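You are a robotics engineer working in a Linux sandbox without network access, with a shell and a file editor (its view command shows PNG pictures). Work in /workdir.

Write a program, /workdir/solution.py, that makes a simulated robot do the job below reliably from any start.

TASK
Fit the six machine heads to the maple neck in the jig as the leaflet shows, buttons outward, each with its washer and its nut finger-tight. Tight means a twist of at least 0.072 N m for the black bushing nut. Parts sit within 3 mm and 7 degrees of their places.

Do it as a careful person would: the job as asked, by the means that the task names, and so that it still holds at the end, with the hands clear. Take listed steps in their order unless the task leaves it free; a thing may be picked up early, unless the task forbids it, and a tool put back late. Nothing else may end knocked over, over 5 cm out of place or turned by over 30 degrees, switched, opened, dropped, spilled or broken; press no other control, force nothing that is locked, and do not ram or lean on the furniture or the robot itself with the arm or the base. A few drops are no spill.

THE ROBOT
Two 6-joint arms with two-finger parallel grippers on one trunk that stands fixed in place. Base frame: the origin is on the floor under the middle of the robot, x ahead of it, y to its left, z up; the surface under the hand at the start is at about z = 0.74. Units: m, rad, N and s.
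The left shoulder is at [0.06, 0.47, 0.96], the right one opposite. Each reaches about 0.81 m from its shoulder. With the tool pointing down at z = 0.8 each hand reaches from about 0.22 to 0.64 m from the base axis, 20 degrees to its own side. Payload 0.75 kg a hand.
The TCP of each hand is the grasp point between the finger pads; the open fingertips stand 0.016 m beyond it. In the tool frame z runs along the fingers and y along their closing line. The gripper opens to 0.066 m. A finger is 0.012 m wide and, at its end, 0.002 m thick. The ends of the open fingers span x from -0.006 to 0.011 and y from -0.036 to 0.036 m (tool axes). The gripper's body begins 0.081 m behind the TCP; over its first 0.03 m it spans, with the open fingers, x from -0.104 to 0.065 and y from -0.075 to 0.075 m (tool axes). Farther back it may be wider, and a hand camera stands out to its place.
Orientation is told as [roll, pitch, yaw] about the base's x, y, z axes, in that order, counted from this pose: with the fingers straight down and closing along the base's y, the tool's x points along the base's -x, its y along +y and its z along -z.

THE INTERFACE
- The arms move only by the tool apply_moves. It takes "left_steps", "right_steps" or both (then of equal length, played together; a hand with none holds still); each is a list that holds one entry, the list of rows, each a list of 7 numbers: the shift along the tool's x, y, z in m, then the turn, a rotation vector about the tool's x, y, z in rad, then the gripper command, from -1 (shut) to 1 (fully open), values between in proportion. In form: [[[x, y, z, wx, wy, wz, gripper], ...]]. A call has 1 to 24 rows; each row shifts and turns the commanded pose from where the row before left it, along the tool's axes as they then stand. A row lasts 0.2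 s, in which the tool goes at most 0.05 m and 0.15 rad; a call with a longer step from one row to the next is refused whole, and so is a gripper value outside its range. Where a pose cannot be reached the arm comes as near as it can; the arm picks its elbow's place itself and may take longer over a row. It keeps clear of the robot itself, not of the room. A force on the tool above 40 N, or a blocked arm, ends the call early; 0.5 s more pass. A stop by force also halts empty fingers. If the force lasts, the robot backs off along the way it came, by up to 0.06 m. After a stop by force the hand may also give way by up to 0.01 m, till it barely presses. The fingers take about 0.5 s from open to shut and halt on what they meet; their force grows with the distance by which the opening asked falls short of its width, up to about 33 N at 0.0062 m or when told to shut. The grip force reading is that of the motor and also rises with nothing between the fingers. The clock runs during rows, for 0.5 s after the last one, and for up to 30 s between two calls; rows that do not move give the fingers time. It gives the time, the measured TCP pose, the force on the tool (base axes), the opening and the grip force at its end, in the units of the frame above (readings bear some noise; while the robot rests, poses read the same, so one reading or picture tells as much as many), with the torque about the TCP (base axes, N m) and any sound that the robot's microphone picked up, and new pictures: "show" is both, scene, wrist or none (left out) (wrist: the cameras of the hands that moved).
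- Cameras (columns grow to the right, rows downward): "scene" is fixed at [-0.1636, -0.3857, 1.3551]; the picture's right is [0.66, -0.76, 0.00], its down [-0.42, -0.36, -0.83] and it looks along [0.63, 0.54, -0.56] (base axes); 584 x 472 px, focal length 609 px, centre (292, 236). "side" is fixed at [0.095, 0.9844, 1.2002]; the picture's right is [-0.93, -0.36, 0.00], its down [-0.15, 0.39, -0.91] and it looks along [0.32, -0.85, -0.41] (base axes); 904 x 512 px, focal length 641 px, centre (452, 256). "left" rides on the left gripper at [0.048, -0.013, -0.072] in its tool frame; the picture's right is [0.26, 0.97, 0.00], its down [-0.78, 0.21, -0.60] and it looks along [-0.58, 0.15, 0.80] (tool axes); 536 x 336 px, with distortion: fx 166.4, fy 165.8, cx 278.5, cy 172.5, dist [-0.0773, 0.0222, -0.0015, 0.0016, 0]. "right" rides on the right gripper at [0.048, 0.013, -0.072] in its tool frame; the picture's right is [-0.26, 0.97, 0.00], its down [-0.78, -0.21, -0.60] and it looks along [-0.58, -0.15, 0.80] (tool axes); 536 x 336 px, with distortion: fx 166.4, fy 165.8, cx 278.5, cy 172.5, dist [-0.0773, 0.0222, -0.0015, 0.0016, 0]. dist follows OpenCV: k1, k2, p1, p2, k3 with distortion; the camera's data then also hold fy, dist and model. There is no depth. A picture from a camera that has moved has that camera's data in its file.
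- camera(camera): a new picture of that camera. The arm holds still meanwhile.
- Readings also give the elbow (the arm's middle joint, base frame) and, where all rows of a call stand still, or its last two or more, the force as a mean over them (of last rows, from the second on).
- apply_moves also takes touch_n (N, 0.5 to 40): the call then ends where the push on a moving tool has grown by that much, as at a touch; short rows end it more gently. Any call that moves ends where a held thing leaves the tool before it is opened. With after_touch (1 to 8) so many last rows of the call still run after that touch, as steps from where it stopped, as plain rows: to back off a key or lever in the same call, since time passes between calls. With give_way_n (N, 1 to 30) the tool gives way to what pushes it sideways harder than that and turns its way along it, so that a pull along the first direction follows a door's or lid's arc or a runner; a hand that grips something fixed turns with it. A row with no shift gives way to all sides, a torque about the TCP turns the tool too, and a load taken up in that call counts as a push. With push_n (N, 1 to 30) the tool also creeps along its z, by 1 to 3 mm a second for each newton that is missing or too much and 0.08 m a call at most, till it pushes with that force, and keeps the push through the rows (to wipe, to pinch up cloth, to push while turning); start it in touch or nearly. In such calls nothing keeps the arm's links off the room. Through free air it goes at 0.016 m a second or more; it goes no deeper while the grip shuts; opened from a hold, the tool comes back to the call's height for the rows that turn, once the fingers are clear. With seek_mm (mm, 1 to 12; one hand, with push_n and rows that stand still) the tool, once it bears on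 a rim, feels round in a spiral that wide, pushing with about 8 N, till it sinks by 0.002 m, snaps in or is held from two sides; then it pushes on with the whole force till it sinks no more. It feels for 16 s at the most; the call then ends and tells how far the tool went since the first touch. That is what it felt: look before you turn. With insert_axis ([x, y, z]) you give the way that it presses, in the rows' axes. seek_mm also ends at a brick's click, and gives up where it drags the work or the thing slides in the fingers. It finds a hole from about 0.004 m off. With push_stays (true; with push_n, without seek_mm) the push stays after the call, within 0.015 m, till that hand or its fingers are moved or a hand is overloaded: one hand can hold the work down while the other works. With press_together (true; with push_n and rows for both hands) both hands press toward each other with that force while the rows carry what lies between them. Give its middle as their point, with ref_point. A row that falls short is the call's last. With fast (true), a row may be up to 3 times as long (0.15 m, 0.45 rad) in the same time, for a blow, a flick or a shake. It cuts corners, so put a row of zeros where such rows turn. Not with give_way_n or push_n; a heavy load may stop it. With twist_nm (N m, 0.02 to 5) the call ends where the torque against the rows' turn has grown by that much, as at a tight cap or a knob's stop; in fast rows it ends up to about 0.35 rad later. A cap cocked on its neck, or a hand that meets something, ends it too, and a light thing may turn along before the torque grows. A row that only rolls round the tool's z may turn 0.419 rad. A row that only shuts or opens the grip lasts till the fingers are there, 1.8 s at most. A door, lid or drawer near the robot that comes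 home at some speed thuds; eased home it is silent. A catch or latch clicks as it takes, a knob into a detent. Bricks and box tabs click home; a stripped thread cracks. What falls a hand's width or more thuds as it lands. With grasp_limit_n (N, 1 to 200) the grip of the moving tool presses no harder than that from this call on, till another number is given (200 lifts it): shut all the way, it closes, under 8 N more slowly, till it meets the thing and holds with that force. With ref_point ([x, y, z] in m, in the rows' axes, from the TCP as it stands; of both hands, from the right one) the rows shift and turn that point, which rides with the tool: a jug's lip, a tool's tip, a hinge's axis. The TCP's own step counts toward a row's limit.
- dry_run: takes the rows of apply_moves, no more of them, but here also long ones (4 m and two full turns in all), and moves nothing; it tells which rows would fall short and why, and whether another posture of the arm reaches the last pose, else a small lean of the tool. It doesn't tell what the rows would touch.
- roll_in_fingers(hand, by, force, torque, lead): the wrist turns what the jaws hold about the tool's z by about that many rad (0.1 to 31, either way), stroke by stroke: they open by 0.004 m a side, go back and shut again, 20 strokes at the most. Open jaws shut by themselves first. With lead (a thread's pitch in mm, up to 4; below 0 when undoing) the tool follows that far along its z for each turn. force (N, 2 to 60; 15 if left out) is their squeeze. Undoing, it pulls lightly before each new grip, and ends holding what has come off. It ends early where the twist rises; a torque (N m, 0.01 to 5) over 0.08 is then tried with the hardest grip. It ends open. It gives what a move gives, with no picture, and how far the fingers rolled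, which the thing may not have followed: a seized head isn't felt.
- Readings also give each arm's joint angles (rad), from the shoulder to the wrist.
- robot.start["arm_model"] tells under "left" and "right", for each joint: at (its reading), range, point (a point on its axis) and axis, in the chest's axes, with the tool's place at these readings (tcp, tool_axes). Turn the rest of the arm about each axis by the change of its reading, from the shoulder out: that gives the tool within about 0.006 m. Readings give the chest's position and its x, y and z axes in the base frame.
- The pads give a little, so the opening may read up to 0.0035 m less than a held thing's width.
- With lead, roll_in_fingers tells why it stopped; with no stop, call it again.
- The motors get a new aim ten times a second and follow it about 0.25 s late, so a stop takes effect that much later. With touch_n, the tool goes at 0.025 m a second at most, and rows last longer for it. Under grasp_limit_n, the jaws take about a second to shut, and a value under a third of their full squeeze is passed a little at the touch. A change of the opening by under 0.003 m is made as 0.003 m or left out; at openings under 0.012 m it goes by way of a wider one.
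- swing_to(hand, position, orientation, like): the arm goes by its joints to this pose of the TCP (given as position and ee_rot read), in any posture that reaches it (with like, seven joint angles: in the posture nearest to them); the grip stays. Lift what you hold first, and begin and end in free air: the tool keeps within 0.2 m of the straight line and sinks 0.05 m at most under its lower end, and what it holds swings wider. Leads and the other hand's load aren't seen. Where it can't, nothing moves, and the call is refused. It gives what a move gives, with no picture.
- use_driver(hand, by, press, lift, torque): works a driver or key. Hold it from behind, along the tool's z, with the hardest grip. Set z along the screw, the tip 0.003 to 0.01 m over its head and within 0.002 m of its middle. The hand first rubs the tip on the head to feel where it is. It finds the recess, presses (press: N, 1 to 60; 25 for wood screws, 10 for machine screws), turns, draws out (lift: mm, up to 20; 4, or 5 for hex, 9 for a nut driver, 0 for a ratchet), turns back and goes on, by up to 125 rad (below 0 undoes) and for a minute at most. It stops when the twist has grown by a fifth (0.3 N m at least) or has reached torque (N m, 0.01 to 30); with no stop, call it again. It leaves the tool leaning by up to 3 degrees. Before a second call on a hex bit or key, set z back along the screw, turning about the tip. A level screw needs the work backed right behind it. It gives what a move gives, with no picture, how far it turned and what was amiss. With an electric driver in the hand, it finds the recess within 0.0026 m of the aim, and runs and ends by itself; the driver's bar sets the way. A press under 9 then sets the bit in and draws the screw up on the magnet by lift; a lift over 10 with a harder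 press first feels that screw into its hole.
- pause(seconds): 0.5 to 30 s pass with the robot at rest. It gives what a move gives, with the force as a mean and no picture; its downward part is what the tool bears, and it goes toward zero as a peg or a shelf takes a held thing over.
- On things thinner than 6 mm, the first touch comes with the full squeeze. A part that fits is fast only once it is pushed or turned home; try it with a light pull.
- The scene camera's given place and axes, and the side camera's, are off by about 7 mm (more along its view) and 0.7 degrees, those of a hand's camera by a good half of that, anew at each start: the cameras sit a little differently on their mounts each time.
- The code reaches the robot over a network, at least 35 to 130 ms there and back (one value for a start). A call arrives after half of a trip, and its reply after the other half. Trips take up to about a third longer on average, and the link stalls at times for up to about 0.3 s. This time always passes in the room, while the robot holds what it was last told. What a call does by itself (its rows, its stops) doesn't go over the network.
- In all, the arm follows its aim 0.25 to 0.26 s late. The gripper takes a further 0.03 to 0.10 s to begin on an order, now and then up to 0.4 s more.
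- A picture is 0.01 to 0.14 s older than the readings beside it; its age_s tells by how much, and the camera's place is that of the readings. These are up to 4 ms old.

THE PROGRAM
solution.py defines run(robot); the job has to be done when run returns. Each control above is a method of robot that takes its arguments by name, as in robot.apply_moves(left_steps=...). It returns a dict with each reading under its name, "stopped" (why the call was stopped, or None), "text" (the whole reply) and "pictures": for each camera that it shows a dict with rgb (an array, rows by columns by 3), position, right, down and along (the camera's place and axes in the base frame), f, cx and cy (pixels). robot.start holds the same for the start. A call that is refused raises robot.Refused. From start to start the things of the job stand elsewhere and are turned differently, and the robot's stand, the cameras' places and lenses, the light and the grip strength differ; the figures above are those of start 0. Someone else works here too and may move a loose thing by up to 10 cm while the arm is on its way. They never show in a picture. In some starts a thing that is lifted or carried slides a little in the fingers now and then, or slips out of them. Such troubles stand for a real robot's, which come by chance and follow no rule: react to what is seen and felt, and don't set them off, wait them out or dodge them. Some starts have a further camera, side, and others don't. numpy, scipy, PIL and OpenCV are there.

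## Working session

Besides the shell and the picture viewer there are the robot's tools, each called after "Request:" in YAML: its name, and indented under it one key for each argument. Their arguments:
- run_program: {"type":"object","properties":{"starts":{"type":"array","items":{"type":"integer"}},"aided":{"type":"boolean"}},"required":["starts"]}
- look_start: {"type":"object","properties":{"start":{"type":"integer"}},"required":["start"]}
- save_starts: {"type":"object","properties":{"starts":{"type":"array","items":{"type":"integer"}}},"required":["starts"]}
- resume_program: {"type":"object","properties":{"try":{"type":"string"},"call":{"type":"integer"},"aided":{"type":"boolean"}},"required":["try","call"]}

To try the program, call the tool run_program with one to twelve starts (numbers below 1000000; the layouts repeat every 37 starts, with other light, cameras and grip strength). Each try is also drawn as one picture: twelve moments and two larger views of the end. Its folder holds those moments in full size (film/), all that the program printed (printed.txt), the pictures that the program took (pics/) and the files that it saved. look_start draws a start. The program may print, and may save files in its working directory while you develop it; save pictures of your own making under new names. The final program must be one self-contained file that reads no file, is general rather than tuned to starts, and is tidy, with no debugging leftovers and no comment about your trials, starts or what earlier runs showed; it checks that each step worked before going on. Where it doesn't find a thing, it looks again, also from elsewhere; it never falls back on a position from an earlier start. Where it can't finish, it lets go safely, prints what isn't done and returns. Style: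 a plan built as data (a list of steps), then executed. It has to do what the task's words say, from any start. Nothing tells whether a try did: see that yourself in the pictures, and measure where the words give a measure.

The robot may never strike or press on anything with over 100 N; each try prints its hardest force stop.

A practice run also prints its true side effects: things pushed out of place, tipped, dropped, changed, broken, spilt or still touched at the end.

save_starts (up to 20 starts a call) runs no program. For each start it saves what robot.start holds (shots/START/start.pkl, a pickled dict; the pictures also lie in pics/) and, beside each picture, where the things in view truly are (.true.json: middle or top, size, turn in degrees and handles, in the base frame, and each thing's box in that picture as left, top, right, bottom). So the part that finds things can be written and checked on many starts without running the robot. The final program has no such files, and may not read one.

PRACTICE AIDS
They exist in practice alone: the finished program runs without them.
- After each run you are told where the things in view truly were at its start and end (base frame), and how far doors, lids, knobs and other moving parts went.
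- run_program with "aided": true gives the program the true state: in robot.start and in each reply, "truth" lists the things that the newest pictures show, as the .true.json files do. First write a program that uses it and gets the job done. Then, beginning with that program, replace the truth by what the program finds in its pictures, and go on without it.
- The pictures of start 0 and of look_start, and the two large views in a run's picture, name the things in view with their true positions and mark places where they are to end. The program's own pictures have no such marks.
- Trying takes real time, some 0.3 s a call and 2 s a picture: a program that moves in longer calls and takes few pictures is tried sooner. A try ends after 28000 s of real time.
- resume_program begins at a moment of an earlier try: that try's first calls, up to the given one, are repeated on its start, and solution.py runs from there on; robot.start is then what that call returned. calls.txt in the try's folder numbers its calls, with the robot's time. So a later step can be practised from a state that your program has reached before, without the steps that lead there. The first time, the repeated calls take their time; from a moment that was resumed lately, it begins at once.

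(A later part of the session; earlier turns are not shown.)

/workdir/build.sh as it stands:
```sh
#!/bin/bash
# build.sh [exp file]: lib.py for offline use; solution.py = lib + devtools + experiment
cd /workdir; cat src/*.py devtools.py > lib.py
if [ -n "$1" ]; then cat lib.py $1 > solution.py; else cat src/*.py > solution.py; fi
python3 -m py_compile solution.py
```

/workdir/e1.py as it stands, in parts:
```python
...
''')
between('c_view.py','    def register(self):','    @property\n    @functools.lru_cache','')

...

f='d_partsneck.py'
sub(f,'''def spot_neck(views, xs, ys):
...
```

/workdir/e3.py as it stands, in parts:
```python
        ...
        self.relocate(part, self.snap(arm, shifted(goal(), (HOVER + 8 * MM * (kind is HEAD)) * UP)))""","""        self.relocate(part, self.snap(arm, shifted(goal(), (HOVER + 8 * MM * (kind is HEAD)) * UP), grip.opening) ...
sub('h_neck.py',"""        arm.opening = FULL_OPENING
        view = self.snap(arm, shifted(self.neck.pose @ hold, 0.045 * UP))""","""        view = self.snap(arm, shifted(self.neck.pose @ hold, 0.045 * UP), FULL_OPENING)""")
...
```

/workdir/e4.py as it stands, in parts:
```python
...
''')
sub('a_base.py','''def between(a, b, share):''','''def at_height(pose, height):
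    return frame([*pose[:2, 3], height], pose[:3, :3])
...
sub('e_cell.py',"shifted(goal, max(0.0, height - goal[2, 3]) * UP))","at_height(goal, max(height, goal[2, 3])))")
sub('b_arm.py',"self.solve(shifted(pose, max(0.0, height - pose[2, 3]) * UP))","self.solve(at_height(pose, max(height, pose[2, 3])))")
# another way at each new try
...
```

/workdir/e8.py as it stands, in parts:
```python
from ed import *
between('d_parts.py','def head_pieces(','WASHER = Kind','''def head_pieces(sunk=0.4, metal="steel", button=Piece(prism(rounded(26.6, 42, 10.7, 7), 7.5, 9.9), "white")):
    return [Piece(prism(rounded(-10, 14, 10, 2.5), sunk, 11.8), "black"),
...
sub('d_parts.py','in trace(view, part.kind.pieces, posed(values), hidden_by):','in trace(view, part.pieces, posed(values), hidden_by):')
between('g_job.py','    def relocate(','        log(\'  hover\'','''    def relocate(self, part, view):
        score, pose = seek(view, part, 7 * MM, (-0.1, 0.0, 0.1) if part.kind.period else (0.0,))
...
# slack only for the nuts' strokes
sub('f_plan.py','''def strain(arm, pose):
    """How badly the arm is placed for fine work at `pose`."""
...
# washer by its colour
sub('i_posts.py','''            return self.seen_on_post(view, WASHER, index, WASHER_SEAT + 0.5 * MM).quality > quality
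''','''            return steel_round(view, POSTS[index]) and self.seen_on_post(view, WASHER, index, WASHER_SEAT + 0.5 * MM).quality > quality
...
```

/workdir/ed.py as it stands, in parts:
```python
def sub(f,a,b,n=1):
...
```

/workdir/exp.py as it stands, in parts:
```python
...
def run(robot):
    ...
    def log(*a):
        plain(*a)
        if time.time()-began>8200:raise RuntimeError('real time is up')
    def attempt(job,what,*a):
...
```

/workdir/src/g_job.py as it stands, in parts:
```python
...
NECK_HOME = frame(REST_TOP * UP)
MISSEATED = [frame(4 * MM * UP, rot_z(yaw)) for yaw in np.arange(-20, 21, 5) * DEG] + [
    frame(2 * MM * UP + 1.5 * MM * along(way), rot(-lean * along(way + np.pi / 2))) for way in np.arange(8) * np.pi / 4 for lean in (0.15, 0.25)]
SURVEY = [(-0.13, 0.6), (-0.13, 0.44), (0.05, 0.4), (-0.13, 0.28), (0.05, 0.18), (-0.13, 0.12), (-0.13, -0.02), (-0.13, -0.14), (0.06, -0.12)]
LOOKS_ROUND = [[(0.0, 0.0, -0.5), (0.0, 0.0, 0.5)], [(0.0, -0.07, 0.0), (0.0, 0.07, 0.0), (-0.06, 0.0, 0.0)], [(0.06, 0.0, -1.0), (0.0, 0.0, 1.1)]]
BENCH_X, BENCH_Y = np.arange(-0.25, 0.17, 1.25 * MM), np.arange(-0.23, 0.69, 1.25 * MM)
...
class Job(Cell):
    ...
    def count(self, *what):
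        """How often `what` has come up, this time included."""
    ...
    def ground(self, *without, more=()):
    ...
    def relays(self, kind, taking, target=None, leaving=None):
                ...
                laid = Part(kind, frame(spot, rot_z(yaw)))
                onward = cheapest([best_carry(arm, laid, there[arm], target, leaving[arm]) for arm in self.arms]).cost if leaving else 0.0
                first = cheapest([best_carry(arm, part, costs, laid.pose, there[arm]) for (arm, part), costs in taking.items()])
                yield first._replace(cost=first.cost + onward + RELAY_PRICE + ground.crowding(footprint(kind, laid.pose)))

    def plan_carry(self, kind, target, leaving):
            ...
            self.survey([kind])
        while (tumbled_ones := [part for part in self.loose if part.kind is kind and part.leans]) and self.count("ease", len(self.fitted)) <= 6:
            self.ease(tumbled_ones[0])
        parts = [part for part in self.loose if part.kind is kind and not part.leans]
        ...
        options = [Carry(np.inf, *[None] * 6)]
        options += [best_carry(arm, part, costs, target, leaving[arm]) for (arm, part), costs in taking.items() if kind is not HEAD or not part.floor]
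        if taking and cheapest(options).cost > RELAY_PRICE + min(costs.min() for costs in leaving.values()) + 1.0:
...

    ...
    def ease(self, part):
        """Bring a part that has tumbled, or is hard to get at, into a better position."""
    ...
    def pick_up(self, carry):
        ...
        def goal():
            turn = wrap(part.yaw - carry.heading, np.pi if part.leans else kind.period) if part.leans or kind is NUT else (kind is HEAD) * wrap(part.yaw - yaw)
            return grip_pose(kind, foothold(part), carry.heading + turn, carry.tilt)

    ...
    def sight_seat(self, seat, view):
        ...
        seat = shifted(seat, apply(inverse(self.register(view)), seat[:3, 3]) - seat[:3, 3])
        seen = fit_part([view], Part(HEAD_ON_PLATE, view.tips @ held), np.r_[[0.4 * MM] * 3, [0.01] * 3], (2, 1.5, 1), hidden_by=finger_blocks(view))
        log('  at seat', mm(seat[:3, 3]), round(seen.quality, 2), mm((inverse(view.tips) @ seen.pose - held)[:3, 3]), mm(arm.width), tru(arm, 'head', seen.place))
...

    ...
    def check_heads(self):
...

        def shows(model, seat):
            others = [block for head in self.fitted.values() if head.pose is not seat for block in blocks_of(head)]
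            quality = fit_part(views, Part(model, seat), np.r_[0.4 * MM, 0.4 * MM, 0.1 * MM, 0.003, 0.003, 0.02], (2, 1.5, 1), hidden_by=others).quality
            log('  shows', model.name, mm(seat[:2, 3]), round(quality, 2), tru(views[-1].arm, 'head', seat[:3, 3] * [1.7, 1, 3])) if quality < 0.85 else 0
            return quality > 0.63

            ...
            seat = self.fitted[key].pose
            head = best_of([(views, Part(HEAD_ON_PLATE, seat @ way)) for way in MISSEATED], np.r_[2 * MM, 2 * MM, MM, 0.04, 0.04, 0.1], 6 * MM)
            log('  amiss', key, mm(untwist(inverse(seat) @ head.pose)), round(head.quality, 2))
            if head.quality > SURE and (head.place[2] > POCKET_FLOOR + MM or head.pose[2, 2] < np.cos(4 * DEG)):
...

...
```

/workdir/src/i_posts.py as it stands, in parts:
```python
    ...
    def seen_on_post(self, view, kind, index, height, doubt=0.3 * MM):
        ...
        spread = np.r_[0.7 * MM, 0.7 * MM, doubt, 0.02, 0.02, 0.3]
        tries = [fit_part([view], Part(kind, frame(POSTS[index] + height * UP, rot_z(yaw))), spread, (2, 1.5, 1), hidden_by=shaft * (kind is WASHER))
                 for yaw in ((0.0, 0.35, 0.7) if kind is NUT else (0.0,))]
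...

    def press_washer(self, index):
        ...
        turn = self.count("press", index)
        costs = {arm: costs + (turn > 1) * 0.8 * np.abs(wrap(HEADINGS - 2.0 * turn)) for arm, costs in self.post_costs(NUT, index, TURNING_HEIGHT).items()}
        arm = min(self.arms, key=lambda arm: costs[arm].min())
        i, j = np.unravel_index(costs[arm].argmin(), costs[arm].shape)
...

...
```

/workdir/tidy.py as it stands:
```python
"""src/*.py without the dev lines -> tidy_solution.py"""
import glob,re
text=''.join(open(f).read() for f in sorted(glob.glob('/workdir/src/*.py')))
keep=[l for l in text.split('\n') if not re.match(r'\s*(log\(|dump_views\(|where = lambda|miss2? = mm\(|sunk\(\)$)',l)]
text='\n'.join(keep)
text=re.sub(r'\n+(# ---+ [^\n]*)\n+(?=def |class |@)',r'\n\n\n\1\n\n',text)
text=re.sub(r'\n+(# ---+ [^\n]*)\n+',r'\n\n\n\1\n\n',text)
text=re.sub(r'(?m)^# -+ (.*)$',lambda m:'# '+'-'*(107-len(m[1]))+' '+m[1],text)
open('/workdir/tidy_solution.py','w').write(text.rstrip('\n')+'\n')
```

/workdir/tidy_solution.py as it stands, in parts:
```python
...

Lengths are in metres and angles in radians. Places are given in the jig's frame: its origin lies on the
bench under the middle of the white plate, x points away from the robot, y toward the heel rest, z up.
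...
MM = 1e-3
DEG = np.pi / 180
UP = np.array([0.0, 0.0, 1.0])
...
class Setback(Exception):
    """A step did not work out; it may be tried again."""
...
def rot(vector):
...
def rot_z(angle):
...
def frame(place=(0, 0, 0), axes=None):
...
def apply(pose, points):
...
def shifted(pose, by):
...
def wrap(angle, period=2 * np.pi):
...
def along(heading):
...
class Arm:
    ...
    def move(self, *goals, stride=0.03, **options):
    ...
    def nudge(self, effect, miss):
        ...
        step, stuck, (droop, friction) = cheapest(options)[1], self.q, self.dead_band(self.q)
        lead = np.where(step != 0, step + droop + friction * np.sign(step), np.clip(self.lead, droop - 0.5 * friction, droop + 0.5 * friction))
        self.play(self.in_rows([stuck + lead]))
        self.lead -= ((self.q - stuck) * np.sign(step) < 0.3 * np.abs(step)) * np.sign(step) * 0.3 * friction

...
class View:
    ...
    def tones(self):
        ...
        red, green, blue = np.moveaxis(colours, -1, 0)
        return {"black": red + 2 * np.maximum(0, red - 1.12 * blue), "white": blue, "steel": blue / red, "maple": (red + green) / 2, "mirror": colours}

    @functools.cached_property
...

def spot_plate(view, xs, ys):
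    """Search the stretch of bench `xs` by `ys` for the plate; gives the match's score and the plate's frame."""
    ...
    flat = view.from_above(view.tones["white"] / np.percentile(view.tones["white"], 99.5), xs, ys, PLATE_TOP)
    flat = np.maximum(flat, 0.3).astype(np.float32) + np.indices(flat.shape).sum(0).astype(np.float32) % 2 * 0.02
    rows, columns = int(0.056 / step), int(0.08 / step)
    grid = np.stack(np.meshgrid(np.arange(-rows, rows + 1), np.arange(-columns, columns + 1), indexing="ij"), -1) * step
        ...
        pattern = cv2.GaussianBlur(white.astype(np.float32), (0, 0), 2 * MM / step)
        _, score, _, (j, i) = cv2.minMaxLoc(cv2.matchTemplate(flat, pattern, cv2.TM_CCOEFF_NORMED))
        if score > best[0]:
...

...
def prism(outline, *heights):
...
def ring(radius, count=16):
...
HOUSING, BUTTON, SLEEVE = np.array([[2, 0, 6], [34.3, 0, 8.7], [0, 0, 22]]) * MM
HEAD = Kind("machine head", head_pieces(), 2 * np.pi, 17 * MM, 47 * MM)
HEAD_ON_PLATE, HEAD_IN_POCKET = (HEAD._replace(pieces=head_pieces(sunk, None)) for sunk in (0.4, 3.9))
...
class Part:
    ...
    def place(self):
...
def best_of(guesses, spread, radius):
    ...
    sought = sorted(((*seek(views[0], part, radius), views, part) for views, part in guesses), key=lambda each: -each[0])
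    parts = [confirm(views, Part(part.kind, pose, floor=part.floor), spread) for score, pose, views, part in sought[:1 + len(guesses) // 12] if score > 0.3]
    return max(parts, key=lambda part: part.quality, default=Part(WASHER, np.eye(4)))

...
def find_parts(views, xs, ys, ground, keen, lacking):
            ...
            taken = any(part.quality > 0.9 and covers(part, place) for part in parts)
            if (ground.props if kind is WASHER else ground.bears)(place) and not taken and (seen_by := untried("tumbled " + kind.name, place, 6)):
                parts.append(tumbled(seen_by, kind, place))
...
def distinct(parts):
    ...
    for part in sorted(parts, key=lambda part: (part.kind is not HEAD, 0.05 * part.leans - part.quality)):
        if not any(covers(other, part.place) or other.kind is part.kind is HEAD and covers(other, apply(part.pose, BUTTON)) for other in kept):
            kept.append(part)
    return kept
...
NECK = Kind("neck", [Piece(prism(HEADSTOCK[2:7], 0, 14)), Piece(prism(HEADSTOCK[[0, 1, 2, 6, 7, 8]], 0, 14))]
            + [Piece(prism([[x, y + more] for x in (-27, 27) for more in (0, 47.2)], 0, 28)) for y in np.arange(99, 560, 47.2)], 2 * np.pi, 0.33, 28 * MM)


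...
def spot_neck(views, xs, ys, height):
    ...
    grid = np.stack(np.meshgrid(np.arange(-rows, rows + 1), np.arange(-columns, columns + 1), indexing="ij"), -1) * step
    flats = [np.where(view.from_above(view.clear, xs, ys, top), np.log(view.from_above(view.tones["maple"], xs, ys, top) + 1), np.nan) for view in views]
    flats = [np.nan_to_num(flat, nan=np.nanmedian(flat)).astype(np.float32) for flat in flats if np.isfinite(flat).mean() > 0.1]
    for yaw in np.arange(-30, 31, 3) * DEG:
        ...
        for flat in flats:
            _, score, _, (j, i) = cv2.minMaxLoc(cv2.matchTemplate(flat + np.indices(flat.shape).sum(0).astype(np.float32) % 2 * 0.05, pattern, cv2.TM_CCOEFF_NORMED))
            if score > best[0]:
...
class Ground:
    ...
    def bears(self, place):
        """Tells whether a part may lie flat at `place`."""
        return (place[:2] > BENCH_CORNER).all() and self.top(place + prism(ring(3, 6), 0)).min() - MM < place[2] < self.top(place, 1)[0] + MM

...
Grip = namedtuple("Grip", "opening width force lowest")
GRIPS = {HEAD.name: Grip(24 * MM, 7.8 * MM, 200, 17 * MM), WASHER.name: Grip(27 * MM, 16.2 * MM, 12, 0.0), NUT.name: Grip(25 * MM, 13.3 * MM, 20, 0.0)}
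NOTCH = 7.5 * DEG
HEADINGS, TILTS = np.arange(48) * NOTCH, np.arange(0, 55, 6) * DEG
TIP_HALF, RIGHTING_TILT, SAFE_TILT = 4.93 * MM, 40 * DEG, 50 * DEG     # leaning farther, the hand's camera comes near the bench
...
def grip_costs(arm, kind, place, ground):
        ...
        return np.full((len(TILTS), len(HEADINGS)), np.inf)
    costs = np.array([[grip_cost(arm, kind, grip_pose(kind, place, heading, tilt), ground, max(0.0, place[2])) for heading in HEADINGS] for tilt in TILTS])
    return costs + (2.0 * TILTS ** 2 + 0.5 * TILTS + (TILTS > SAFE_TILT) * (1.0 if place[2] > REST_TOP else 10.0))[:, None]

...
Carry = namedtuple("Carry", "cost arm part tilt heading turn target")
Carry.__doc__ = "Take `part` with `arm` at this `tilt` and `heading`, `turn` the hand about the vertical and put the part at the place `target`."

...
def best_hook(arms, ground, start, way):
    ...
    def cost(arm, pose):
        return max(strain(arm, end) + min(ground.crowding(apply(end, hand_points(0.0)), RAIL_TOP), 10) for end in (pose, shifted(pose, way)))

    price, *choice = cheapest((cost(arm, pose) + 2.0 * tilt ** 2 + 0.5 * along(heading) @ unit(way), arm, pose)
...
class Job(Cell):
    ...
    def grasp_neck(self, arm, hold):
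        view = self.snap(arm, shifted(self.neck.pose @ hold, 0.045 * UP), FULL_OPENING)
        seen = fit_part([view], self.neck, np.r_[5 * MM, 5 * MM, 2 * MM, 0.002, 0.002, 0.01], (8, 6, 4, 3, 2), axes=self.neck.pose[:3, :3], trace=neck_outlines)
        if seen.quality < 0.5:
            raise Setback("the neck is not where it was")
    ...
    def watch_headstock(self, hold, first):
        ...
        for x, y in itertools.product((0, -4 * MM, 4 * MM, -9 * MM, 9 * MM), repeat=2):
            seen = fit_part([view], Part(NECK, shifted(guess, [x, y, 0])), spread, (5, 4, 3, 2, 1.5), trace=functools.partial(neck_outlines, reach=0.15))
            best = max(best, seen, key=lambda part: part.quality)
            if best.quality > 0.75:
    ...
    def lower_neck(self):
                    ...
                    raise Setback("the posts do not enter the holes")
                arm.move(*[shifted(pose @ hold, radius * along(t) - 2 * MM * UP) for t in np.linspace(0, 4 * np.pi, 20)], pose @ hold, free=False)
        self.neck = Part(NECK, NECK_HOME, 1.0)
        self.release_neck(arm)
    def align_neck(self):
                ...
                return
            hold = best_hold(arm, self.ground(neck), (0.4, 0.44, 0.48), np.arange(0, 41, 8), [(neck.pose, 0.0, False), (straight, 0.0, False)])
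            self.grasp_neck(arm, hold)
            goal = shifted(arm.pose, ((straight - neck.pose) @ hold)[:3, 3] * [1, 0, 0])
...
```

```bash
cd /workdir && cp tidy_solution.py /tmp/before.py && python3 - <<'E'
from ed import *
sub('b_arm.py','''        lead = np.where(step != 0, step + droop + friction * np.sign(step), np.clip(self.lead, droop - 0.5 * friction, droop + 0.5 * friction))''',
'''        lead = np.where(step != 0, step + droop + friction * np.sign(step),
                        np.clip(self.lead, droop - 0.5 * friction, droop + 0.5 * friction))''')
sub('c_view.py','''"steel": blue / red, "maple": (red + green) / 2, "mirror": colours}''','''"steel": blue / red,
                "maple": (red + green) / 2, "mirror": colours}''')
sub('d_parts.py','''floor=part.floor), spread) for score, pose, views, part in sought''','''floor=part.floor), spread)
             for score, pose, views, part in sought''')
sub('d_parts.py','''            if (ground.props if kind is WASHER else ground.bears)(place) and not taken and (seen_by''','''            possible = ground.props(place) if kind is WASHER else ground.bears(place)
            if possible and not taken and (seen_by''')
sub('d_parts.py','''covers(other, apply(part.pose, BUTTON)) for other in kept):''','''covers(other, apply(part.pose, BUTTON))
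                   for other in kept):''')
sub('d_partsneck.py','''for y in np.arange(99, 560, 47.2)], 2 * np.pi''','''for y in np.arange(99, 560, 47.2)],
            2 * np.pi''')
sub('d_partsneck.py','''xs, ys, top) + 1), np.nan) for view in views]''','''xs, ys, top) + 1), np.nan)
             for view in views]''')
sub('d_partsneck.py','''    flats = [np.nan_to_num(flat, nan=np.nanmedian(flat)).astype(np.float32) for flat in flats if np.isfinite(flat).mean() > 0.1]''',
'''    flats = [grainy(np.nan_to_num(flat, nan=np.nanmedian(flat)), 0.05) for flat in flats if np.isfinite(flat).mean() > 0.1]''')
sub('d_partsneck.py','''cv2.matchTemplate(flat + np.indices(flat.shape).sum(0).astype(np.float32) % 2 * 0.05, pattern''','''cv2.matchTemplate(flat, pattern''')
sub('c_view.py','''    flat = np.maximum(flat, 0.3).astype(np.float32) + np.indices(flat.shape).sum(0).astype(np.float32) % 2 * 0.02
''','''    flat = grainy(np.maximum(flat, 0.3), 0.02)
''')
sub('c_view.py','''def spot_plate(''','''def grainy(image, grain):
    """The image with a fine check laid over it, so that its blank stretches match no pattern."""
    return image.astype(np.float32) + np.indices(image.shape).sum(0).astype(np.float32) % 2 * grain


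def spot_plate(''')
sub('f_plan.py','''        return (place[:2] > BENCH_CORNER).all() and self.top(place + prism(ring(3, 6), 0)).min() - MM < place[2] < self.top(place, 1)[0] + MM''',
'''        lowest, highest = self.top(place + prism(ring(3, 6), 0)).min(), self.top(place, 1)[0]
        return (place[:2] > BENCH_CORNER).all() and lowest - MM < place[2] < highest + MM''')
sub('f_plan.py','''17 * MM), WASHER.name: Grip(27 * MM, 16.2 * MM, 12, 0.0), NUT.name''','''17 * MM),
         WASHER.name: Grip(27 * MM, 16.2 * MM, 12, 0.0),
         NUT.name''')
sub('f_plan.py','''max(0.0, place[2])) for heading in HEADINGS] for tilt in TILTS])''','''max(0.0, place[2])) for heading in HEADINGS]
                      for tilt in TILTS])''')
sub('f_plan.py','''"Take `part` with `arm` at this `tilt` and `heading`, `turn` the hand about the vertical and put the part at the place `target`."''',
'''"Take `part` with `arm` at this `tilt` and `heading`, `turn` the hand about the vertical and put the part at `target`."''')
sub('f_plan.py','''RAIL_TOP), 10) for end in (pose''','''RAIL_TOP), 10)
                   for end in (pose''')
sub('g_job.py','''MISSEATED = [frame(4 * MM * UP, rot_z(yaw)) for yaw in np.arange(-20, 21, 5) * DEG] + [
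    frame(2 * MM * UP + 1.5 * MM * along(way), rot(-lean * along(way + np.pi / 2))) for way in np.arange(8) * np.pi / 4 for lean in (0.15, 0.25)]''',
'''MISSEATED = [*[frame(4 * MM * UP, rot_z(yaw)) for yaw in np.arange(-20, 21, 5) * DEG],
             *[frame(2 * MM * UP + 1.5 * MM * along(way), rot(-lean * along(way + np.pi / 2)))
               for way in np.arange(8) * np.pi / 4 for lean in (0.15, 0.25)]]''')
sub('g_job.py','''(0.05, 0.18), (-0.13, 0.12),''','''(0.05, 0.18),
          (-0.13, 0.12),''')
sub('g_job.py','''LOOKS_ROUND = [[(0.0, 0.0, -0.5), (0.0, 0.0, 0.5)], [(0.0, -0.07, 0.0), (0.0, 0.07, 0.0), (-0.06, 0.0, 0.0)], [(0.06, 0.0, -1.0), (0.0, 0.0, 1.1)]]''',
'''LOOKS_ROUND = [[(0.0, 0.0, -0.5), (0.0, 0.0, 0.5)],                             # rounds of looks: x, y and the camera's swing
               [(0.0, -0.07, 0.0), (0.0, 0.07, 0.0), (-0.06, 0.0, 0.0)],
               [(0.06, 0.0, -1.0), (0.0, 0.0, 1.1)]]''')
sub('g_job.py','''        while (tumbled_ones := [part for part in self.loose if part.kind is kind and part.leans]) and self.count("ease", len(self.fitted)) <= 6:
            self.ease(tumbled_ones[0])''','''        while (fallen := [part for part in self.loose if part.kind is kind and part.leans]) and self.count("ease", len(self.fitted)) <= 6:
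            self.ease(fallen[0])''')
sub('g_job.py','''leaving[arm]) for (arm, part), costs in taking.items() if kind is not HEAD''','''leaving[arm])
                    for (arm, part), costs in taking.items() if kind is not HEAD''')
sub('g_job.py','''            turn = wrap(part.yaw - carry.heading, np.pi if part.leans else kind.period) if part.leans or kind is NUT else (kind is HEAD) * wrap(part.yaw - yaw)
''','''            if part.leans or kind is NUT:
                turn = wrap(part.yaw - carry.heading, np.pi if part.leans else kind.period)
            else:
                turn = (kind is HEAD) * wrap(part.yaw - yaw)
''')
sub('g_job.py','''np.r_[[0.4 * MM] * 3, [0.01] * 3], (2, 1.5, 1), hidden_by=finger_blocks(view))''','''np.r_[[0.4 * MM] * 3, [0.01] * 3], (2, 1.5, 1), finger_blocks(view))''')
sub('g_job.py','''            quality = fit_part(views, Part(model, seat), np.r_[0.4 * MM, 0.4 * MM, 0.1 * MM, 0.003, 0.003, 0.02], (2, 1.5, 1), hidden_by=others).quality
''','''            spread = np.r_[0.4 * MM, 0.4 * MM, 0.1 * MM, 0.003, 0.003, 0.02]
            quality = fit_part(views, Part(model, seat), spread, (2, 1.5, 1), others).quality
''')
sub('g_job.py','''            head = best_of([(views, Part(HEAD_ON_PLATE, seat @ way)) for way in MISSEATED], np.r_[2 * MM, 2 * MM, MM, 0.04, 0.04, 0.1], 6 * MM)
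''','''            guesses = [(views, Part(HEAD_ON_PLATE, seat @ way)) for way in MISSEATED]
            head = best_of(guesses, np.r_[2 * MM, 2 * MM, MM, 0.04, 0.04, 0.1], 6 * MM)
''')
sub('h_neck.py','''(8, 6, 4, 3, 2), axes=self.neck''','''(8, 6, 4, 3, 2),
                        axes=self.neck''')
sub('h_neck.py','''(5, 4, 3, 2, 1.5), trace=functools''','''(5, 4, 3, 2, 1.5),
                            trace=functools''')
sub('h_neck.py','''                arm.move(*[shifted(pose @ hold, radius * along(t) - 2 * MM * UP) for t in np.linspace(0, 4 * np.pi, 20)], pose @ hold, free=False)
''','''                circles = [shifted(pose @ hold, radius * along(turn) - 2 * MM * UP) for turn in np.linspace(0, 4 * np.pi, 20)]
                arm.move(*circles, pose @ hold, free=False)
''')
sub('h_neck.py','''            hold = best_hold(arm, self.ground(neck), (0.4, 0.44, 0.48), np.arange(0, 41, 8), [(neck.pose, 0.0, False), (straight, 0.0, False)])
''','''            course = [(neck.pose, 0.0, False), (straight, 0.0, False)]
            hold = best_hold(arm, self.ground(neck), (0.4, 0.44, 0.48), np.arange(0, 41, 8), course)
''')
sub('i_posts.py','''(2, 1.5, 1), hidden_by=shaft * (kind is WASHER))''','''(2, 1.5, 1), shaft * (kind is WASHER))''')
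sub('i_posts.py','''2.0 * turn)) for arm, costs in self.post_costs''','''2.0 * turn))
                 for arm, costs in self.post_costs''')
sub('a_base.py','''Lengths are in metres''','''The arms are calibrated on the jig's white plate with the hands' cameras, which also find the parts. The job is
the list PLAN at the end of this file; each of its steps checks its outcome and raises a Setback if it is amiss.

Lengths are in metres''')
E
python3 tidy.py; awk 'length>140{print FILENAME":"FNR": "$0}' tidy_solution.py; diff /tmp/before.py tidy_solution.py | grep -c '^[<>]'; sed -i 's/began>8200/began>9300/' exp.py; ./build.sh exp.py && ./smoke.sh | tail -12 | cut -c1-160; python3 fake.py > /tmp/fake.txt 2>&1; grep -a -v '^\[' /tmp/fake.txt | grep -v ': done' | tail -8; cat t103.py | head -30
```

```text
99
[2] == calibrate the arms on the jig 9 real 0
  155 s  calibrate the arms on the jig: done
[26] == find the parts 155 real 4
[38] neck [128.0, -16.0, 0.0] [128.4, -14.4, -0.0, -3.7, -1.0, -5.9] 0.99
[38] survey [0, 0, 0] [('nut', [62.5, 4.3, 0.5], np.float64(0.81), '')]
  221 s  find the parts: done
[38] == make room round the jig 221 real 28
[38] hook 2.6 right 75 24 [62.5, 4.3, 4.0] [10.0, -17.3, 0.0]
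[49]    swoop 5 [6.5, -137.7, 104.8] [ -15.7 -268. ]
[57]   touch [6.5, -137.7, 109.8] [ 0.2 -0.5  0.7]
[60]   dragged [-3.5, -120.4, 109.8] [ 0.2 -0.5  0.7]
[63] looked round [72.5, -13.0, 0.5] [0, 0, 1] []
== tighten nut 5 1177 2284 146 31
== start nut 6 1293 2540 147 32
    0 s  start nut 6: no nut is found within reach
== recover 1306 2564 149 36
== start nut 6 1306 2564 149 36
== tighten nut 6 1330 2601 154 36
UNDONE []
== end 1441 2861 155
# detection on the views of logged look-rounds / surveys against the truth
import sys
from ov import *
import glob,re
def state_before(p,n):
    S=sorted((int(f.split('state')[-1][:-4]),f) for f in glob.glob(p+'/state*.pkl'))
    return [f for k,f in S if k>=n][0]
def case(r,ns,kinds=(HEAD,)):
    p='runs/'+r.replace('s','_start');st=state_before(p,ns[-1]);V,L=run_views(p,st);job=load_state(FakeRobot(L[0][2]),st);job.loose=[]
    views=[V[n] for n in ns if n in V];t0=time.process_time()
    ys=BENCH_Y[np.abs(BENCH_Y-np.mean([v.tips[1,3] for v in views]))<(.2 if len(views)<4 else 1)]
    parts=job.loose_in(views,ys)
    T={}
    for n in ns:
        if n in V:
            for t in things(L[n][2]):
                if 'head' in t['name']:c=apply(job.arms[0].base,t['centre']);T[tuple(np.round(c[:2]*200))]=(mm(c),t['tilt'])
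    print(r,ns,round(time.process_time()-t0,1),'s')
    print('   found',[(mm(x.place),round(float(x.quality),2),'leans'*x.leans) for x in parts if x.kind is HEAD])
    print('   true ',[v for v in T.values() if abs(v[0][0])>50 or abs(v[0][1])>60])
    return views,parts
if __name__=='__main__':
    for r,ns in [('031s44',range(256,262)),('031s65',range(99,103)),('031s65',range(133,140)),('031s65',range(164,170)),('031s65',range(250,256)),('031s65',range(334,345)),('031s65',range(390,396)),('031s65',range(416,419))]:case(r,ns)end of log
```

```bash
cd /workdir && grep -a -n 'survey\|looked round\|aside\|LOST\|no nut\|carry nut' /tmp/fake.txt | cut -c1-170 | head -40
```

```text
3:[12] survey [0, 0, 0] [('head', [-94.4, 240.9, 0.5], 0.0, ''), ('head', [-153.9, 338.9, 1.1], 0.0, ''), ('head', [-77.0, 98.5, 0.5], 0.0, ''), ('head', [-128.9, 472.9, 
11:[24] looked round [82.6, -30.8, 0.0] [0, 0, 0] [('head', [-94.4, 240.9, 0.0], 0.0, ''), ('head', [-153.9, 338.9, 0.0], 0.0, ''), ('head', [-77.0, 98.5, 0.0], 0.0, ''),
21:[33] aside [-115.0, 30.0, 10.5] 15.9 -90 90
25:[49] looked round [-115.0, 30.0, 10.5] [0, 0, 0] [('head', [-94.4, 240.9, 0.0], 0.0, ''), ('head', [-153.9, 338.9, 0.0], 0.0, ''), ('head', [-77.0, 98.5, 0.0], 0.0, ''
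35:[63] aside [-100.0, -105.0, 2.0] 1.9 45 14
39:[76] looked round [-100.0, -105.0, 2.0] [0, 0, 0] [('head', [-94.4, 240.9, 0.0], 0.0, ''), ('head', [-153.9, 338.9, 0.0], 0.0, ''), ('head', [-77.0, 98.5, 0.0], 0.0, '
45:[85] aside [-130.0, 270.0, 9.9] 15.5 -119 90
49:[97] looked round [-130.0, 270.0, 9.9] [0, 0, 0] [('head', [-94.4, 240.9, 0.0], 0.0, ''), ('head', [-153.9, 338.9, 0.0], 0.0, ''), ('head', [-77.0, 98.5, 0.0], 0.0, ''
55:[105] aside [-130.0, 300.0, 1.7] 1.7 -45 12
59:[118] looked round [-130.0, 300.0, 1.7] [0, 0, 0] [('head', [-94.4, 240.9, 0.0], 0.0, ''), ('head', [-153.9, 338.9, 0.0], 0.0, ''), ('head', [-77.0, 98.5, 0.0], 0.0, '
65:[126] aside [-100.0, 390.0, 1.7] 1.7 -15 12
69:[139] looked round [-100.0, 390.0, 1.7] [0, 0, 0] [('head', [-94.4, 240.9, 0.0], 0.0, ''), ('head', [-153.9, 338.9, 0.0], 0.0, ''), ('head', [-77.0, 98.5, 0.0], 0.0, '
180:[371] looked round [-116.0, 50.0, 0.0] [0, 0, 0] [('nut', [-1.9, -154.9, -0.3], 0.0, ''), ('nut', [-79.5, 281.6, -0.2], 0.0, ''), ('sher', [-165.0, -50.0, 8.0], 0.0, 
253:[483] carry nut 0.0 right 0 52 -7 [-132.8, -140.6, -0.6] [22.0, -42.0, 40.0]
258:[491] aside [-100.0, 15.0, 0.0] 0.0 56 0
274:[519] carry nut 0.6 right 0 52 38 [-102.6, 11.0, -0.0] [22.0, -42.0, 40.0]
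312:[665] carry nut 1.0 right 6 45 45 [-1.9, -154.9, -0.3] [22.0, 0.0, 40.0]
356:[796] carry nut 1.8 left 18 7 -23 [-81.2, 151.4, -0.0] [22.0, 42.0, 40.0]
413:[1022] carry nut 3.4 left 36 37 -60 [-133.7, 199.7, 0.6] [-22.0, -42.0, 40.0]
447:[1154] carry nut 2.1 left 18 37 -60 [-79.5, 281.6, -0.2] [-22.0, 0.0, 40.0]
486:[1306] looked round [128.1, -45.4, 0.0] [0, 0, 0] [('nut', [100.4, -29.4, 0.0], 0.0, '')]
487:    0 s  start nut 6: no nut is found within reach
491:[1306] carry nut 2.4 right 18 60 38 [100.4, -29.4, 0.0] [-22.0, 42.0, 40.0]
```

```bash
cd /workdir && rm -rf src_bak9 && cp -r src src_bak9
./build.sh exp.py && tail -22 solution.py | head -8
```

```text
def dump_views(views):
    try:
        n=getattr(ROBOT[0],'n',0)
        if isinstance(ROBOT[0],Recorder): pickle.dump([dump_view(v) for v in views],open(f'views{n}.pkl','wb'))
    except Exception as e: print('dump',e)
_run=run
def run(robot):
    global attempt,log
```

Request:
run_program:
  starts: [81,110,101,99,105,96,94,77,85,86,90,93]
  aided: true

```text
start 81: the program ran to its end; ended at 4411 s after 2716 calls; force stops 1, the hardest at 40 N; side effects: none; picture: runs/035_start81/film.png
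truly, at the start (base frame, m): maple guitar neck middle [0.735, 0.256, 0.753], turned -89.0 degrees; black machine head middle [0.565, 0.598, 0.763], turned -127.0 degrees; steel washer middle [0.531, 0.184, 0.741], turned 79.0 degrees; black machine head middle [0.486, 0.253, 0.763], turned -166.0 degrees; steel washer middle [0.49, 0.005, 0.741], turned 89.0 degrees; black machine head middle [0.507, 0.347, 0.763], turned -26.0 degrees; steel washer middle [0.486, 0.118, 0.741], turned 111.0 degrees; black machine head middle [0.423, 0.254, 0.763], turned -79.0 degrees; steel washer middle [0.488, -0.068, 0.741], turned 95.0 degrees; black machine head middle [0.441, 0.425, 0.763], turned 102.0 degrees; steel washer middle [0.43, -0.046, 0.741], turned 88.0 degrees; black machine head middle [0.5, 0.457, 0.763], turned -8.0 degrees; steel washer middle [0.49, -0.186, 0.741], turned 60.0 degrees; black bushing nut middle [0.516, -0.029, 0.743], turned 179.0 degrees; black bushing nut middle [0.452, 0.184, 0.743], turned -155.0 degrees; black bushing nut middle [0.531, 0.121, 0.743], turned -150.0 degrees
truly, at the end (base frame, m): maple guitar neck middle [0.609, 0.194, 0.778], turned -89.0 degrees; black machine head middle [0.574, -0.002, 0.775], turned 87.0 degrees; steel washer middle [0.59, -0.003, 0.78], turned -50.0 degrees; black machine head middle [0.574, -0.045, 0.775], turned 89.0 degrees; steel washer middle [0.634, -0.087, 0.78], turned 36.0 degrees; black machine head middle [0.65, -0.003, 0.775], turned -91.0 degrees; steel washer middle [0.59, -0.045, 0.78], turned -21.0 degrees; black machine head middle [0.65, -0.087, 0.775], turned -91.0 degrees; steel washer middle [0.634, -0.045, 0.78], turned 149.0 degrees; black machine head middle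 [0.574, -0.086, 0.775], turned 87.0 degrees; steel washer middle [0.59, -0.087, 0.78], turned 94.0 degrees; black machine head middle [0.65, -0.045, 0.775], turned -90.0 degrees; steel washer middle [0.634, -0.003, 0.78], turned 156.0 degrees; black bushing nut middle [0.634, -0.003, 0.784], turned 149.0 degrees; black bushing nut middle [0.59, -0.003, 0.784], turned 74.0 degrees; black bushing nut middle [0.59, -0.045, 0.784], turned -128.0 degrees
[-0.1, -0.2, 1.7] [13.3] [13.3, 14.1] 0.28 ([-23.2, 45.8, 43.5], 74.0, 0)
[2708]   6.15 9 17 [-1.4, -1.2, -0.5] [-1.0, -0.9, -0.3] [-0.4, 0.0, -0.4] [13.7] [14.3] 0.26 ([-23.2, 45.8, 43.5], 74.0, 0)
[2711]   on post nut [-0.3, -0.3, 40.3] 43 0.85 ([-23.2, 45.8, 43.5], 74.0, 0)
[2711]   on post nut [-0.0, -0.7, 46.6] 37 0.31 ([-23.2, 45.8, 43.5], 74.0, 0)
 4401 s  tighten nut 6: done
[2711] == stand clear 4401 real 6830
 4411 s  stand clear: done
All six machine heads are fitted.
[2716] cpu 94
                                                                                                                                                                                                                                                                                                                                                                                                                                                                                                                                                                                                                                                                                                                                                                                                                                                                                                                                                                                                                                                                                                                                                                                                                                                                                                                                                                                                                                                                                                       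                                                                                                                                                                                                                                                                                                                                                                                                                                                                                                                                                                         .

start 110: the program ran to its end; ended at 3600 s after 2040 calls; force stops 1, the hardest at 40 N; side effects: none; picture: runs/035_start110/film.png
truly, at the start (base frame, m): maple guitar neck middle [0.685, 0.206, 0.753], turned -90.0 degrees; black machine head middle [0.427, 0.281, 0.763], turned 171.0 degrees; steel washer middle [0.463, 0.102, 0.741], turned 87.0 degrees; black machine head middle [0.447, 0.51, 0.763], turned -128.0 degrees; steel washer middle [0.453, 0.143, 0.741], turned 81.0 degrees; black machine head middle [0.432, 0.608, 0.763], turned 142.0 degrees; steel washer middle [0.472, -0.019, 0.741], turned 108.0 degrees; black machine head middle [0.395, 0.391, 0.763], turned -155.0 degrees; steel washer middle [0.437, 0.02, 0.741], turned 95.0 degrees; black machine head middle [0.46, 0.389, 0.763], turned 1.0 degrees; steel washer middle [0.472, -0.101, 0.741], turned 108.0 degrees; black machine head middle [0.391, 0.21, 0.763], turned 76.0 degrees; steel washer middle [0.412, -0.134, 0.741], turned 76.0 degrees; black bushing nut middle [0.443, 0.055, 0.743], turned 94.0 degrees; black bushing nut middle [0.479, 0.032, 0.743], turned -108.0 degrees; black bushing nut middle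 [0.479, 0.316, 0.743], turned 95.0 degrees
truly, at the end (base frame, m): maple guitar neck middle [0.561, 0.244, 0.778], turned -90.0 degrees; black machine head middle [0.6, 0.005, 0.775], turned -90.0 degrees; steel washer middle [0.584, 0.005, 0.78], turned 116.0 degrees; black machine head middle [0.6, -0.038, 0.775], turned -92.0 degrees; steel washer middle [0.584, 0.048, 0.78], turned 105.0 degrees; black machine head middle [0.524, -0.036, 0.775], turned 87.0 degrees; steel washer middle [0.54, 0.047, 0.78], turned 96.0 degrees; black machine head middle [0.524, 0.006, 0.776], turned 87.0 degrees; steel washer middle [0.584, -0.037, 0.78], turned -55.0 degrees; black machine head middle [0.599, 0.047, 0.775], turned -90.0 degrees; steel washer middle [0.54, -0.037, 0.78], turned 33.0 degrees; black machine head middle [0.524, 0.047, 0.775], turned 90.0 degrees; steel washer middle [0.54, 0.005, 0.78], turned 15.0 degrees; black bushing nut middle [0.584, -0.037, 0.784], turned 40.0 degrees; black bushing nut middle [0.479, 0.032, 0.743], turned -108.0 degrees; black bushing nut middle [0.54, -0.037, 0.784], turned -44.0 degrees
ut 6: no hand reaches [0.1 0.  0. ]
[2035] == recover 3572 real 5404
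 3572 s  recover: done
[2035] == start nut 6 3572 real 5404
 3572 s  start nut 6: no hand reaches [0.1 0.  0. ]
[2035] == recover 3572 real 5406
 3572 s  recover: done
[2035] == start nut 6 3572 real 5406
 3572 s  start nut 6: no hand reaches [0.1 0.  0. ]
[2035] == recover 3572 real 5408
 3572 s  recover: done
[2035] == stand clear 3572 real 5408
 3600 s  stand clear: done
Not done: start nut 6, tighten nut 6
[2040] cpu 103
                                                                                                                                                                                                                                                                                                                                                                                                                                                                                                                                                                                                                                                                                                                                                                                                                                                                                                                                                                                                                                                                                                                                                                                                                                                                                                                                                                                                                                                                                                                                                                                                                                                                                                                                                                                                                                                                                                                                                                                                                                                   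                             .

start 101: the program ran to its end; ended at 3938 s after 2268 calls; force stops 0; side effects: none; picture: runs/035_start101/film.png
truly, at the start (base frame, m): maple guitar neck middle [0.693, 0.229, 0.753], turned -89.0 degrees; black machine head middle [0.38, 0.521, 0.763], turned 103.0 degrees; steel washer middle [0.435, 0.196, 0.741], turned 62.0 degrees; black machine head middle [0.435, 0.625, 0.763], turned 11.0 degrees; steel washer middle [0.438, 0.043, 0.741], turned 81.0 degrees; black machine head middle [0.466, 0.516, 0.763], turned 49.0 degrees; steel washer middle [0.398, 0.063, 0.749], turned 89.0 degrees; black machine head middle [0.457, 0.371, 0.763], turned 129.0 degrees; steel washer middle [0.44, -0.05, 0.741], turned 64.0 degrees; black machine head middle [0.47, 0.443, 0.763], turned -138.0 degrees; steel washer middle [0.481, 0.05, 0.741], turned 93.0 degrees; black machine head middle [0.428, 0.254, 0.763], turned -97.0 degrees; steel washer middle [0.427, -0.1, 0.741], turned 55.0 degrees; black bushing nut middle [0.458, -0.141, 0.743], turned -163.0 degrees; black bushing nut middle [0.491, 0.192, 0.743], turned 1.0 degrees; black bushing nut middle [0.452, 0.155, 0.743], turned 120.0 degrees
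truly, at the end (base frame, m): maple guitar neck middle [0.562, 0.244, 0.778], turned -90.0 degrees; black machine head middle [0.524, 0.006, 0.775], turned 87.0 degrees; steel washer middle [0.584, 0.004, 0.78], turned -46.0 degrees; black machine head middle [0.6, -0.038, 0.775], turned -92.0 degrees; steel washer middle [0.585, -0.037, 0.78], turned 36.0 degrees; black machine head middle [0.599, 0.047, 0.775], turned -92.0 degrees; steel washer middle [0.54, 0.047, 0.78], turned -60.0 degrees; black machine head middle [0.524, -0.036, 0.775], turned 88.0 degrees; steel washer middle [0.539, 0.005, 0.78], turned -64.0 degrees; black machine head middle [0.6, 0.004, 0.775], turned -92.0 degrees; steel washer middle [0.584, 0.047, 0.78], turned -135.0 degrees; black machine head middle [0.524, 0.047, 0.775], turned 89.0 degrees; black bushing nut middle [0.54, -0.037, 0.784], turned 127.0 degrees; black bushing nut middle [0.584, 0.005, 0.784], turned -100.0 degrees; black bushing nut middle [0.54, 0.005, 0.784], turned -11.0 degrees; black bushing nut middle [0.584, 0.047, 0.784], turned -35.0 degrees
.3] [13.3, 13.3, 13.3, 14.0] 0.25 ([-21.9, 7.1, 44.2], -11.0, 0)
[2260]   6.28 40 60 [-0.2, 2.1, -2.0] [-0.7, 0.3, -1.2] [-0.8, 0.7, -0.3] [13.7] [13.7, 13.7, 14.4] 0.17 ([-21.9, 7.1, 44.2], -11.0, 0)
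[2263]   on post nut [-0.5, 0.1, 40.2] 6 0.72 ([-21.9, 7.1, 44.2], -11.0, 0)
[2263]   on post nut [-0.1, -0.0, 46.0] 1 0.49 ([-21.9, 7.1, 44.2], -11.0, 0)
 3929 s  tighten nut 6: done
[2263] == stand clear 3929 real 6053
 3938 s  stand clear: done
All six machine heads are fitted.
[2268] cpu 132
                                                                                                                                                                                                                                                                                                                                                                                                                                                                                                                                                                                                                                                                                                                                                                                                                                                                                                                                                                                                                                                                                                                                                                                                                                                                                                                                                                                                                                                                                                                                                                                                                                                                                                                                                                                                                                                                                                                                                                                                                                                                                .

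start 99: the program ran to its end; ended at 3752 s after 2259 calls; force stops 0; side effects: none; picture: runs/035_start99/film.png
truly, at the start (base frame, m): maple guitar neck middle [0.684, 0.216, 0.753], turned -91.0 degrees; black machine head middle [0.38, 0.325, 0.763], turned -18.0 degrees; steel washer middle [0.469, 0.055, 0.741], turned 58.0 degrees; black machine head middle [0.393, 0.441, 0.763], turned 89.0 degrees; steel washer middle [0.452, 0.16, 0.741], turned 117.0 degrees; black machine head middle [0.45, 0.574, 0.763], turned 159.0 degrees; steel washer middle [0.412, 0.067, 0.741], turned 90.0 degrees; black machine head middle [0.449, 0.478, 0.763], turned 3.0 degrees; steel washer middle [0.369, 0.091, 0.741], turned 90.0 degrees; black machine head middle [0.446, 0.309, 0.763], turned -77.0 degrees; steel washer middle [0.479, -0.007, 0.741], turned 110.0 degrees; black machine head middle [0.412, 0.393, 0.763], turned -87.0 degrees; steel washer middle [0.384, -0.067, 0.741], turned 81.0 degrees; black bushing nut middle [0.447, -0.098, 0.743], turned 16.0 degrees; black bushing nut middle [0.499, 0.267, 0.743], turned 96.0 degrees; black bushing nut middle [0.486, -0.135, 0.743], turned -38.0 degrees
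truly, at the end (base frame, m): maple guitar neck middle [0.561, 0.245, 0.778], turned -90.0 degrees; black machine head middle [0.6, 0.005, 0.775], turned -92.0 degrees; steel washer middle [0.584, -0.037, 0.78], turned 41.0 degrees; black machine head middle [0.524, 0.006, 0.775], turned 87.0 degrees; steel washer middle [0.584, 0.048, 0.78], turned 143.0 degrees; black machine head middle [0.524, -0.036, 0.775], turned 87.0 degrees; steel washer middle [0.54, 0.005, 0.78], turned 84.0 degrees; black machine head middle [0.6, 0.046, 0.775], turned -93.0 degrees; steel washer middle [0.584, 0.005, 0.78], turned -175.0 degrees; black machine head middle [0.6, -0.038, 0.775], turned -93.0 degrees; steel washer middle [0.54, -0.037, 0.78], turned 103.0 degrees; black machine head middle [0.524, 0.048, 0.775], turned 87.0 degrees; steel washer middle [0.539, 0.047, 0.78], turned -65.0 degrees; black bushing nut middle [0.54, 0.047, 0.784], turned 41.0 degrees; black bushing nut middle [0.54, 0.005, 0.784], turned -32.0 degrees; black bushing nut middle [0.54, -0.037, 0.784], turned -65.0 degrees
0.3] [13.2] [13.2, 13.2, 13.5, 14.0] 0.25 ([-21.6, 40.8, 43.1], 42.0, 0)
[2251]   6.15 40 53 [1.3, -0.3, 2.3] [-0.6, -0.7, -1.3] [-0.2, 0.2, -0.7] [13.5] [14.0, 14.6] 0.26 ([-21.6, 40.8, 43.1], 41.0, 0)
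[2254]   on post nut [-0.2, 0.5, 40.3] 5 0.57 ([-21.6, 40.8, 43.1], 41.0, 0)
[2254]   on post nut [0.3, -0.2, 46.2] 4 0.42 ([-21.6, 40.8, 43.1], 41.0, 0)
 3742 s  tighten nut 6: done
[2254] == stand clear 3742 real 5704
 3752 s  stand clear: done
All six machine heads are fitted.
[2259] cpu 77
                                                                                                                                                                                                                                                                                                                                                                                                                                                                                                                                                                                                                                                                                                                                                                                                                                                                                                                                                                                                                                                                                                                                                                                                                                                                                                                                                                                                                                                                                                                                                                                                                                                                                                                                                                                                                                                                                                                                                                                                                                                                                .

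start 105: the program ran to its end; ended at 3488 s after 1880 calls; force stops 0; side effects: none; picture: runs/035_start105/film.png
truly, at the start (base frame, m): maple guitar neck middle [0.626, 0.265, 0.753], turned -88.0 degrees; black machine head middle [0.428, 0.364, 0.763], turned 18.0 degrees; steel washer middle [0.326, 0.237, 0.741], turned 109.0 degrees; black machine head middle [0.342, 0.474, 0.763], turned -113.0 degrees; steel washer middle [0.371, 0.243, 0.741], turned 125.0 degrees; black machine head middle [0.407, 0.646, 0.763], turned 125.0 degrees; steel washer middle [0.41, 0.094, 0.741], turned 93.0 degrees; black machine head middle [0.411, 0.161, 0.763], turned 127.0 degrees; steel washer middle [0.393, 0.046, 0.741], turned 79.0 degrees; black machine head middle [0.352, 0.377, 0.763], turned 141.0 degrees; steel washer middle [0.462, -0.093, 0.741], turned 79.0 degrees; black machine head middle [0.397, 0.467, 0.763], turned 1.0 degrees; steel washer middle [0.325, -0.117, 0.741], turned 120.0 degrees; black bushing nut middle [0.427, -0.148, 0.743], turned 143.0 degrees; black bushing nut middle [0.427, 0.01, 0.743], turned -164.0 degrees; black bushing nut middle [0.398, 0.31, 0.743], turned -130.0 degrees
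truly, at the end (base frame, m): maple guitar neck middle [0.513, 0.244, 0.778], turned -90.0 degrees; black machine head middle [0.549, 0.004, 0.775], turned -92.0 degrees; steel washer middle [0.533, 0.047, 0.78], turned 123.0 degrees; black machine head middle [0.549, -0.037, 0.775], turned -92.0 degrees; steel washer middle [0.49, 0.005, 0.78], turned 143.0 degrees; black machine head middle [0.474, 0.048, 0.775], turned 88.0 degrees; steel washer middle [0.534, 0.005, 0.78], turned 28.0 degrees; black machine head middle [0.474, 0.005, 0.775], turned 90.0 degrees; steel washer middle [0.534, -0.037, 0.78], turned 29.0 degrees; black machine head middle [0.475, -0.037, 0.775], turned 90.0 degrees; steel washer middle [0.49, 0.047, 0.78], turned 34.0 degrees; black machine head middle [0.549, 0.047, 0.775], turned -91.0 degrees; steel washer middle [0.49, -0.037, 0.78], turned 43.0 degrees; black bushing nut middle [0.49, -0.037, 0.784], turned 141.0 degrees; black bushing nut middle [0.534, 0.047, 0.784], turned 158.0 degrees; black bushing nut middle [0.49, 0.047, 0.784], turned 172.0 degrees
.1] [-0.6, 0.3, -0.1] [13.8] [14.4] 0.29 ([-28.1, 53.4, 43.7], 173.0, 0)
[1872]   6.13 0 15 [-0.5, 0.7, 0.6] [-0.5, 0.7, 0.6] [-0.7, 0.1, 0.8] [14.0] [14.4, 14.8] 0.15 ([-28.1, 53.4, 43.7], 172.0, 0)
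[1875]   on post nut [-0.4, 0.1, 40.2] 24 0.79 ([-28.1, 53.4, 43.7], 172.0, 0)
[1875]   on post nut [0.0, 0.1, 46.2] 15 0.46 ([-28.1, 53.4, 43.7], 172.0, 0)
 3479 s  tighten nut 6: done
[1875] == stand clear 3479 real 5127
 3488 s  stand clear: done
All six machine heads are fitted.
[1880] cpu 70
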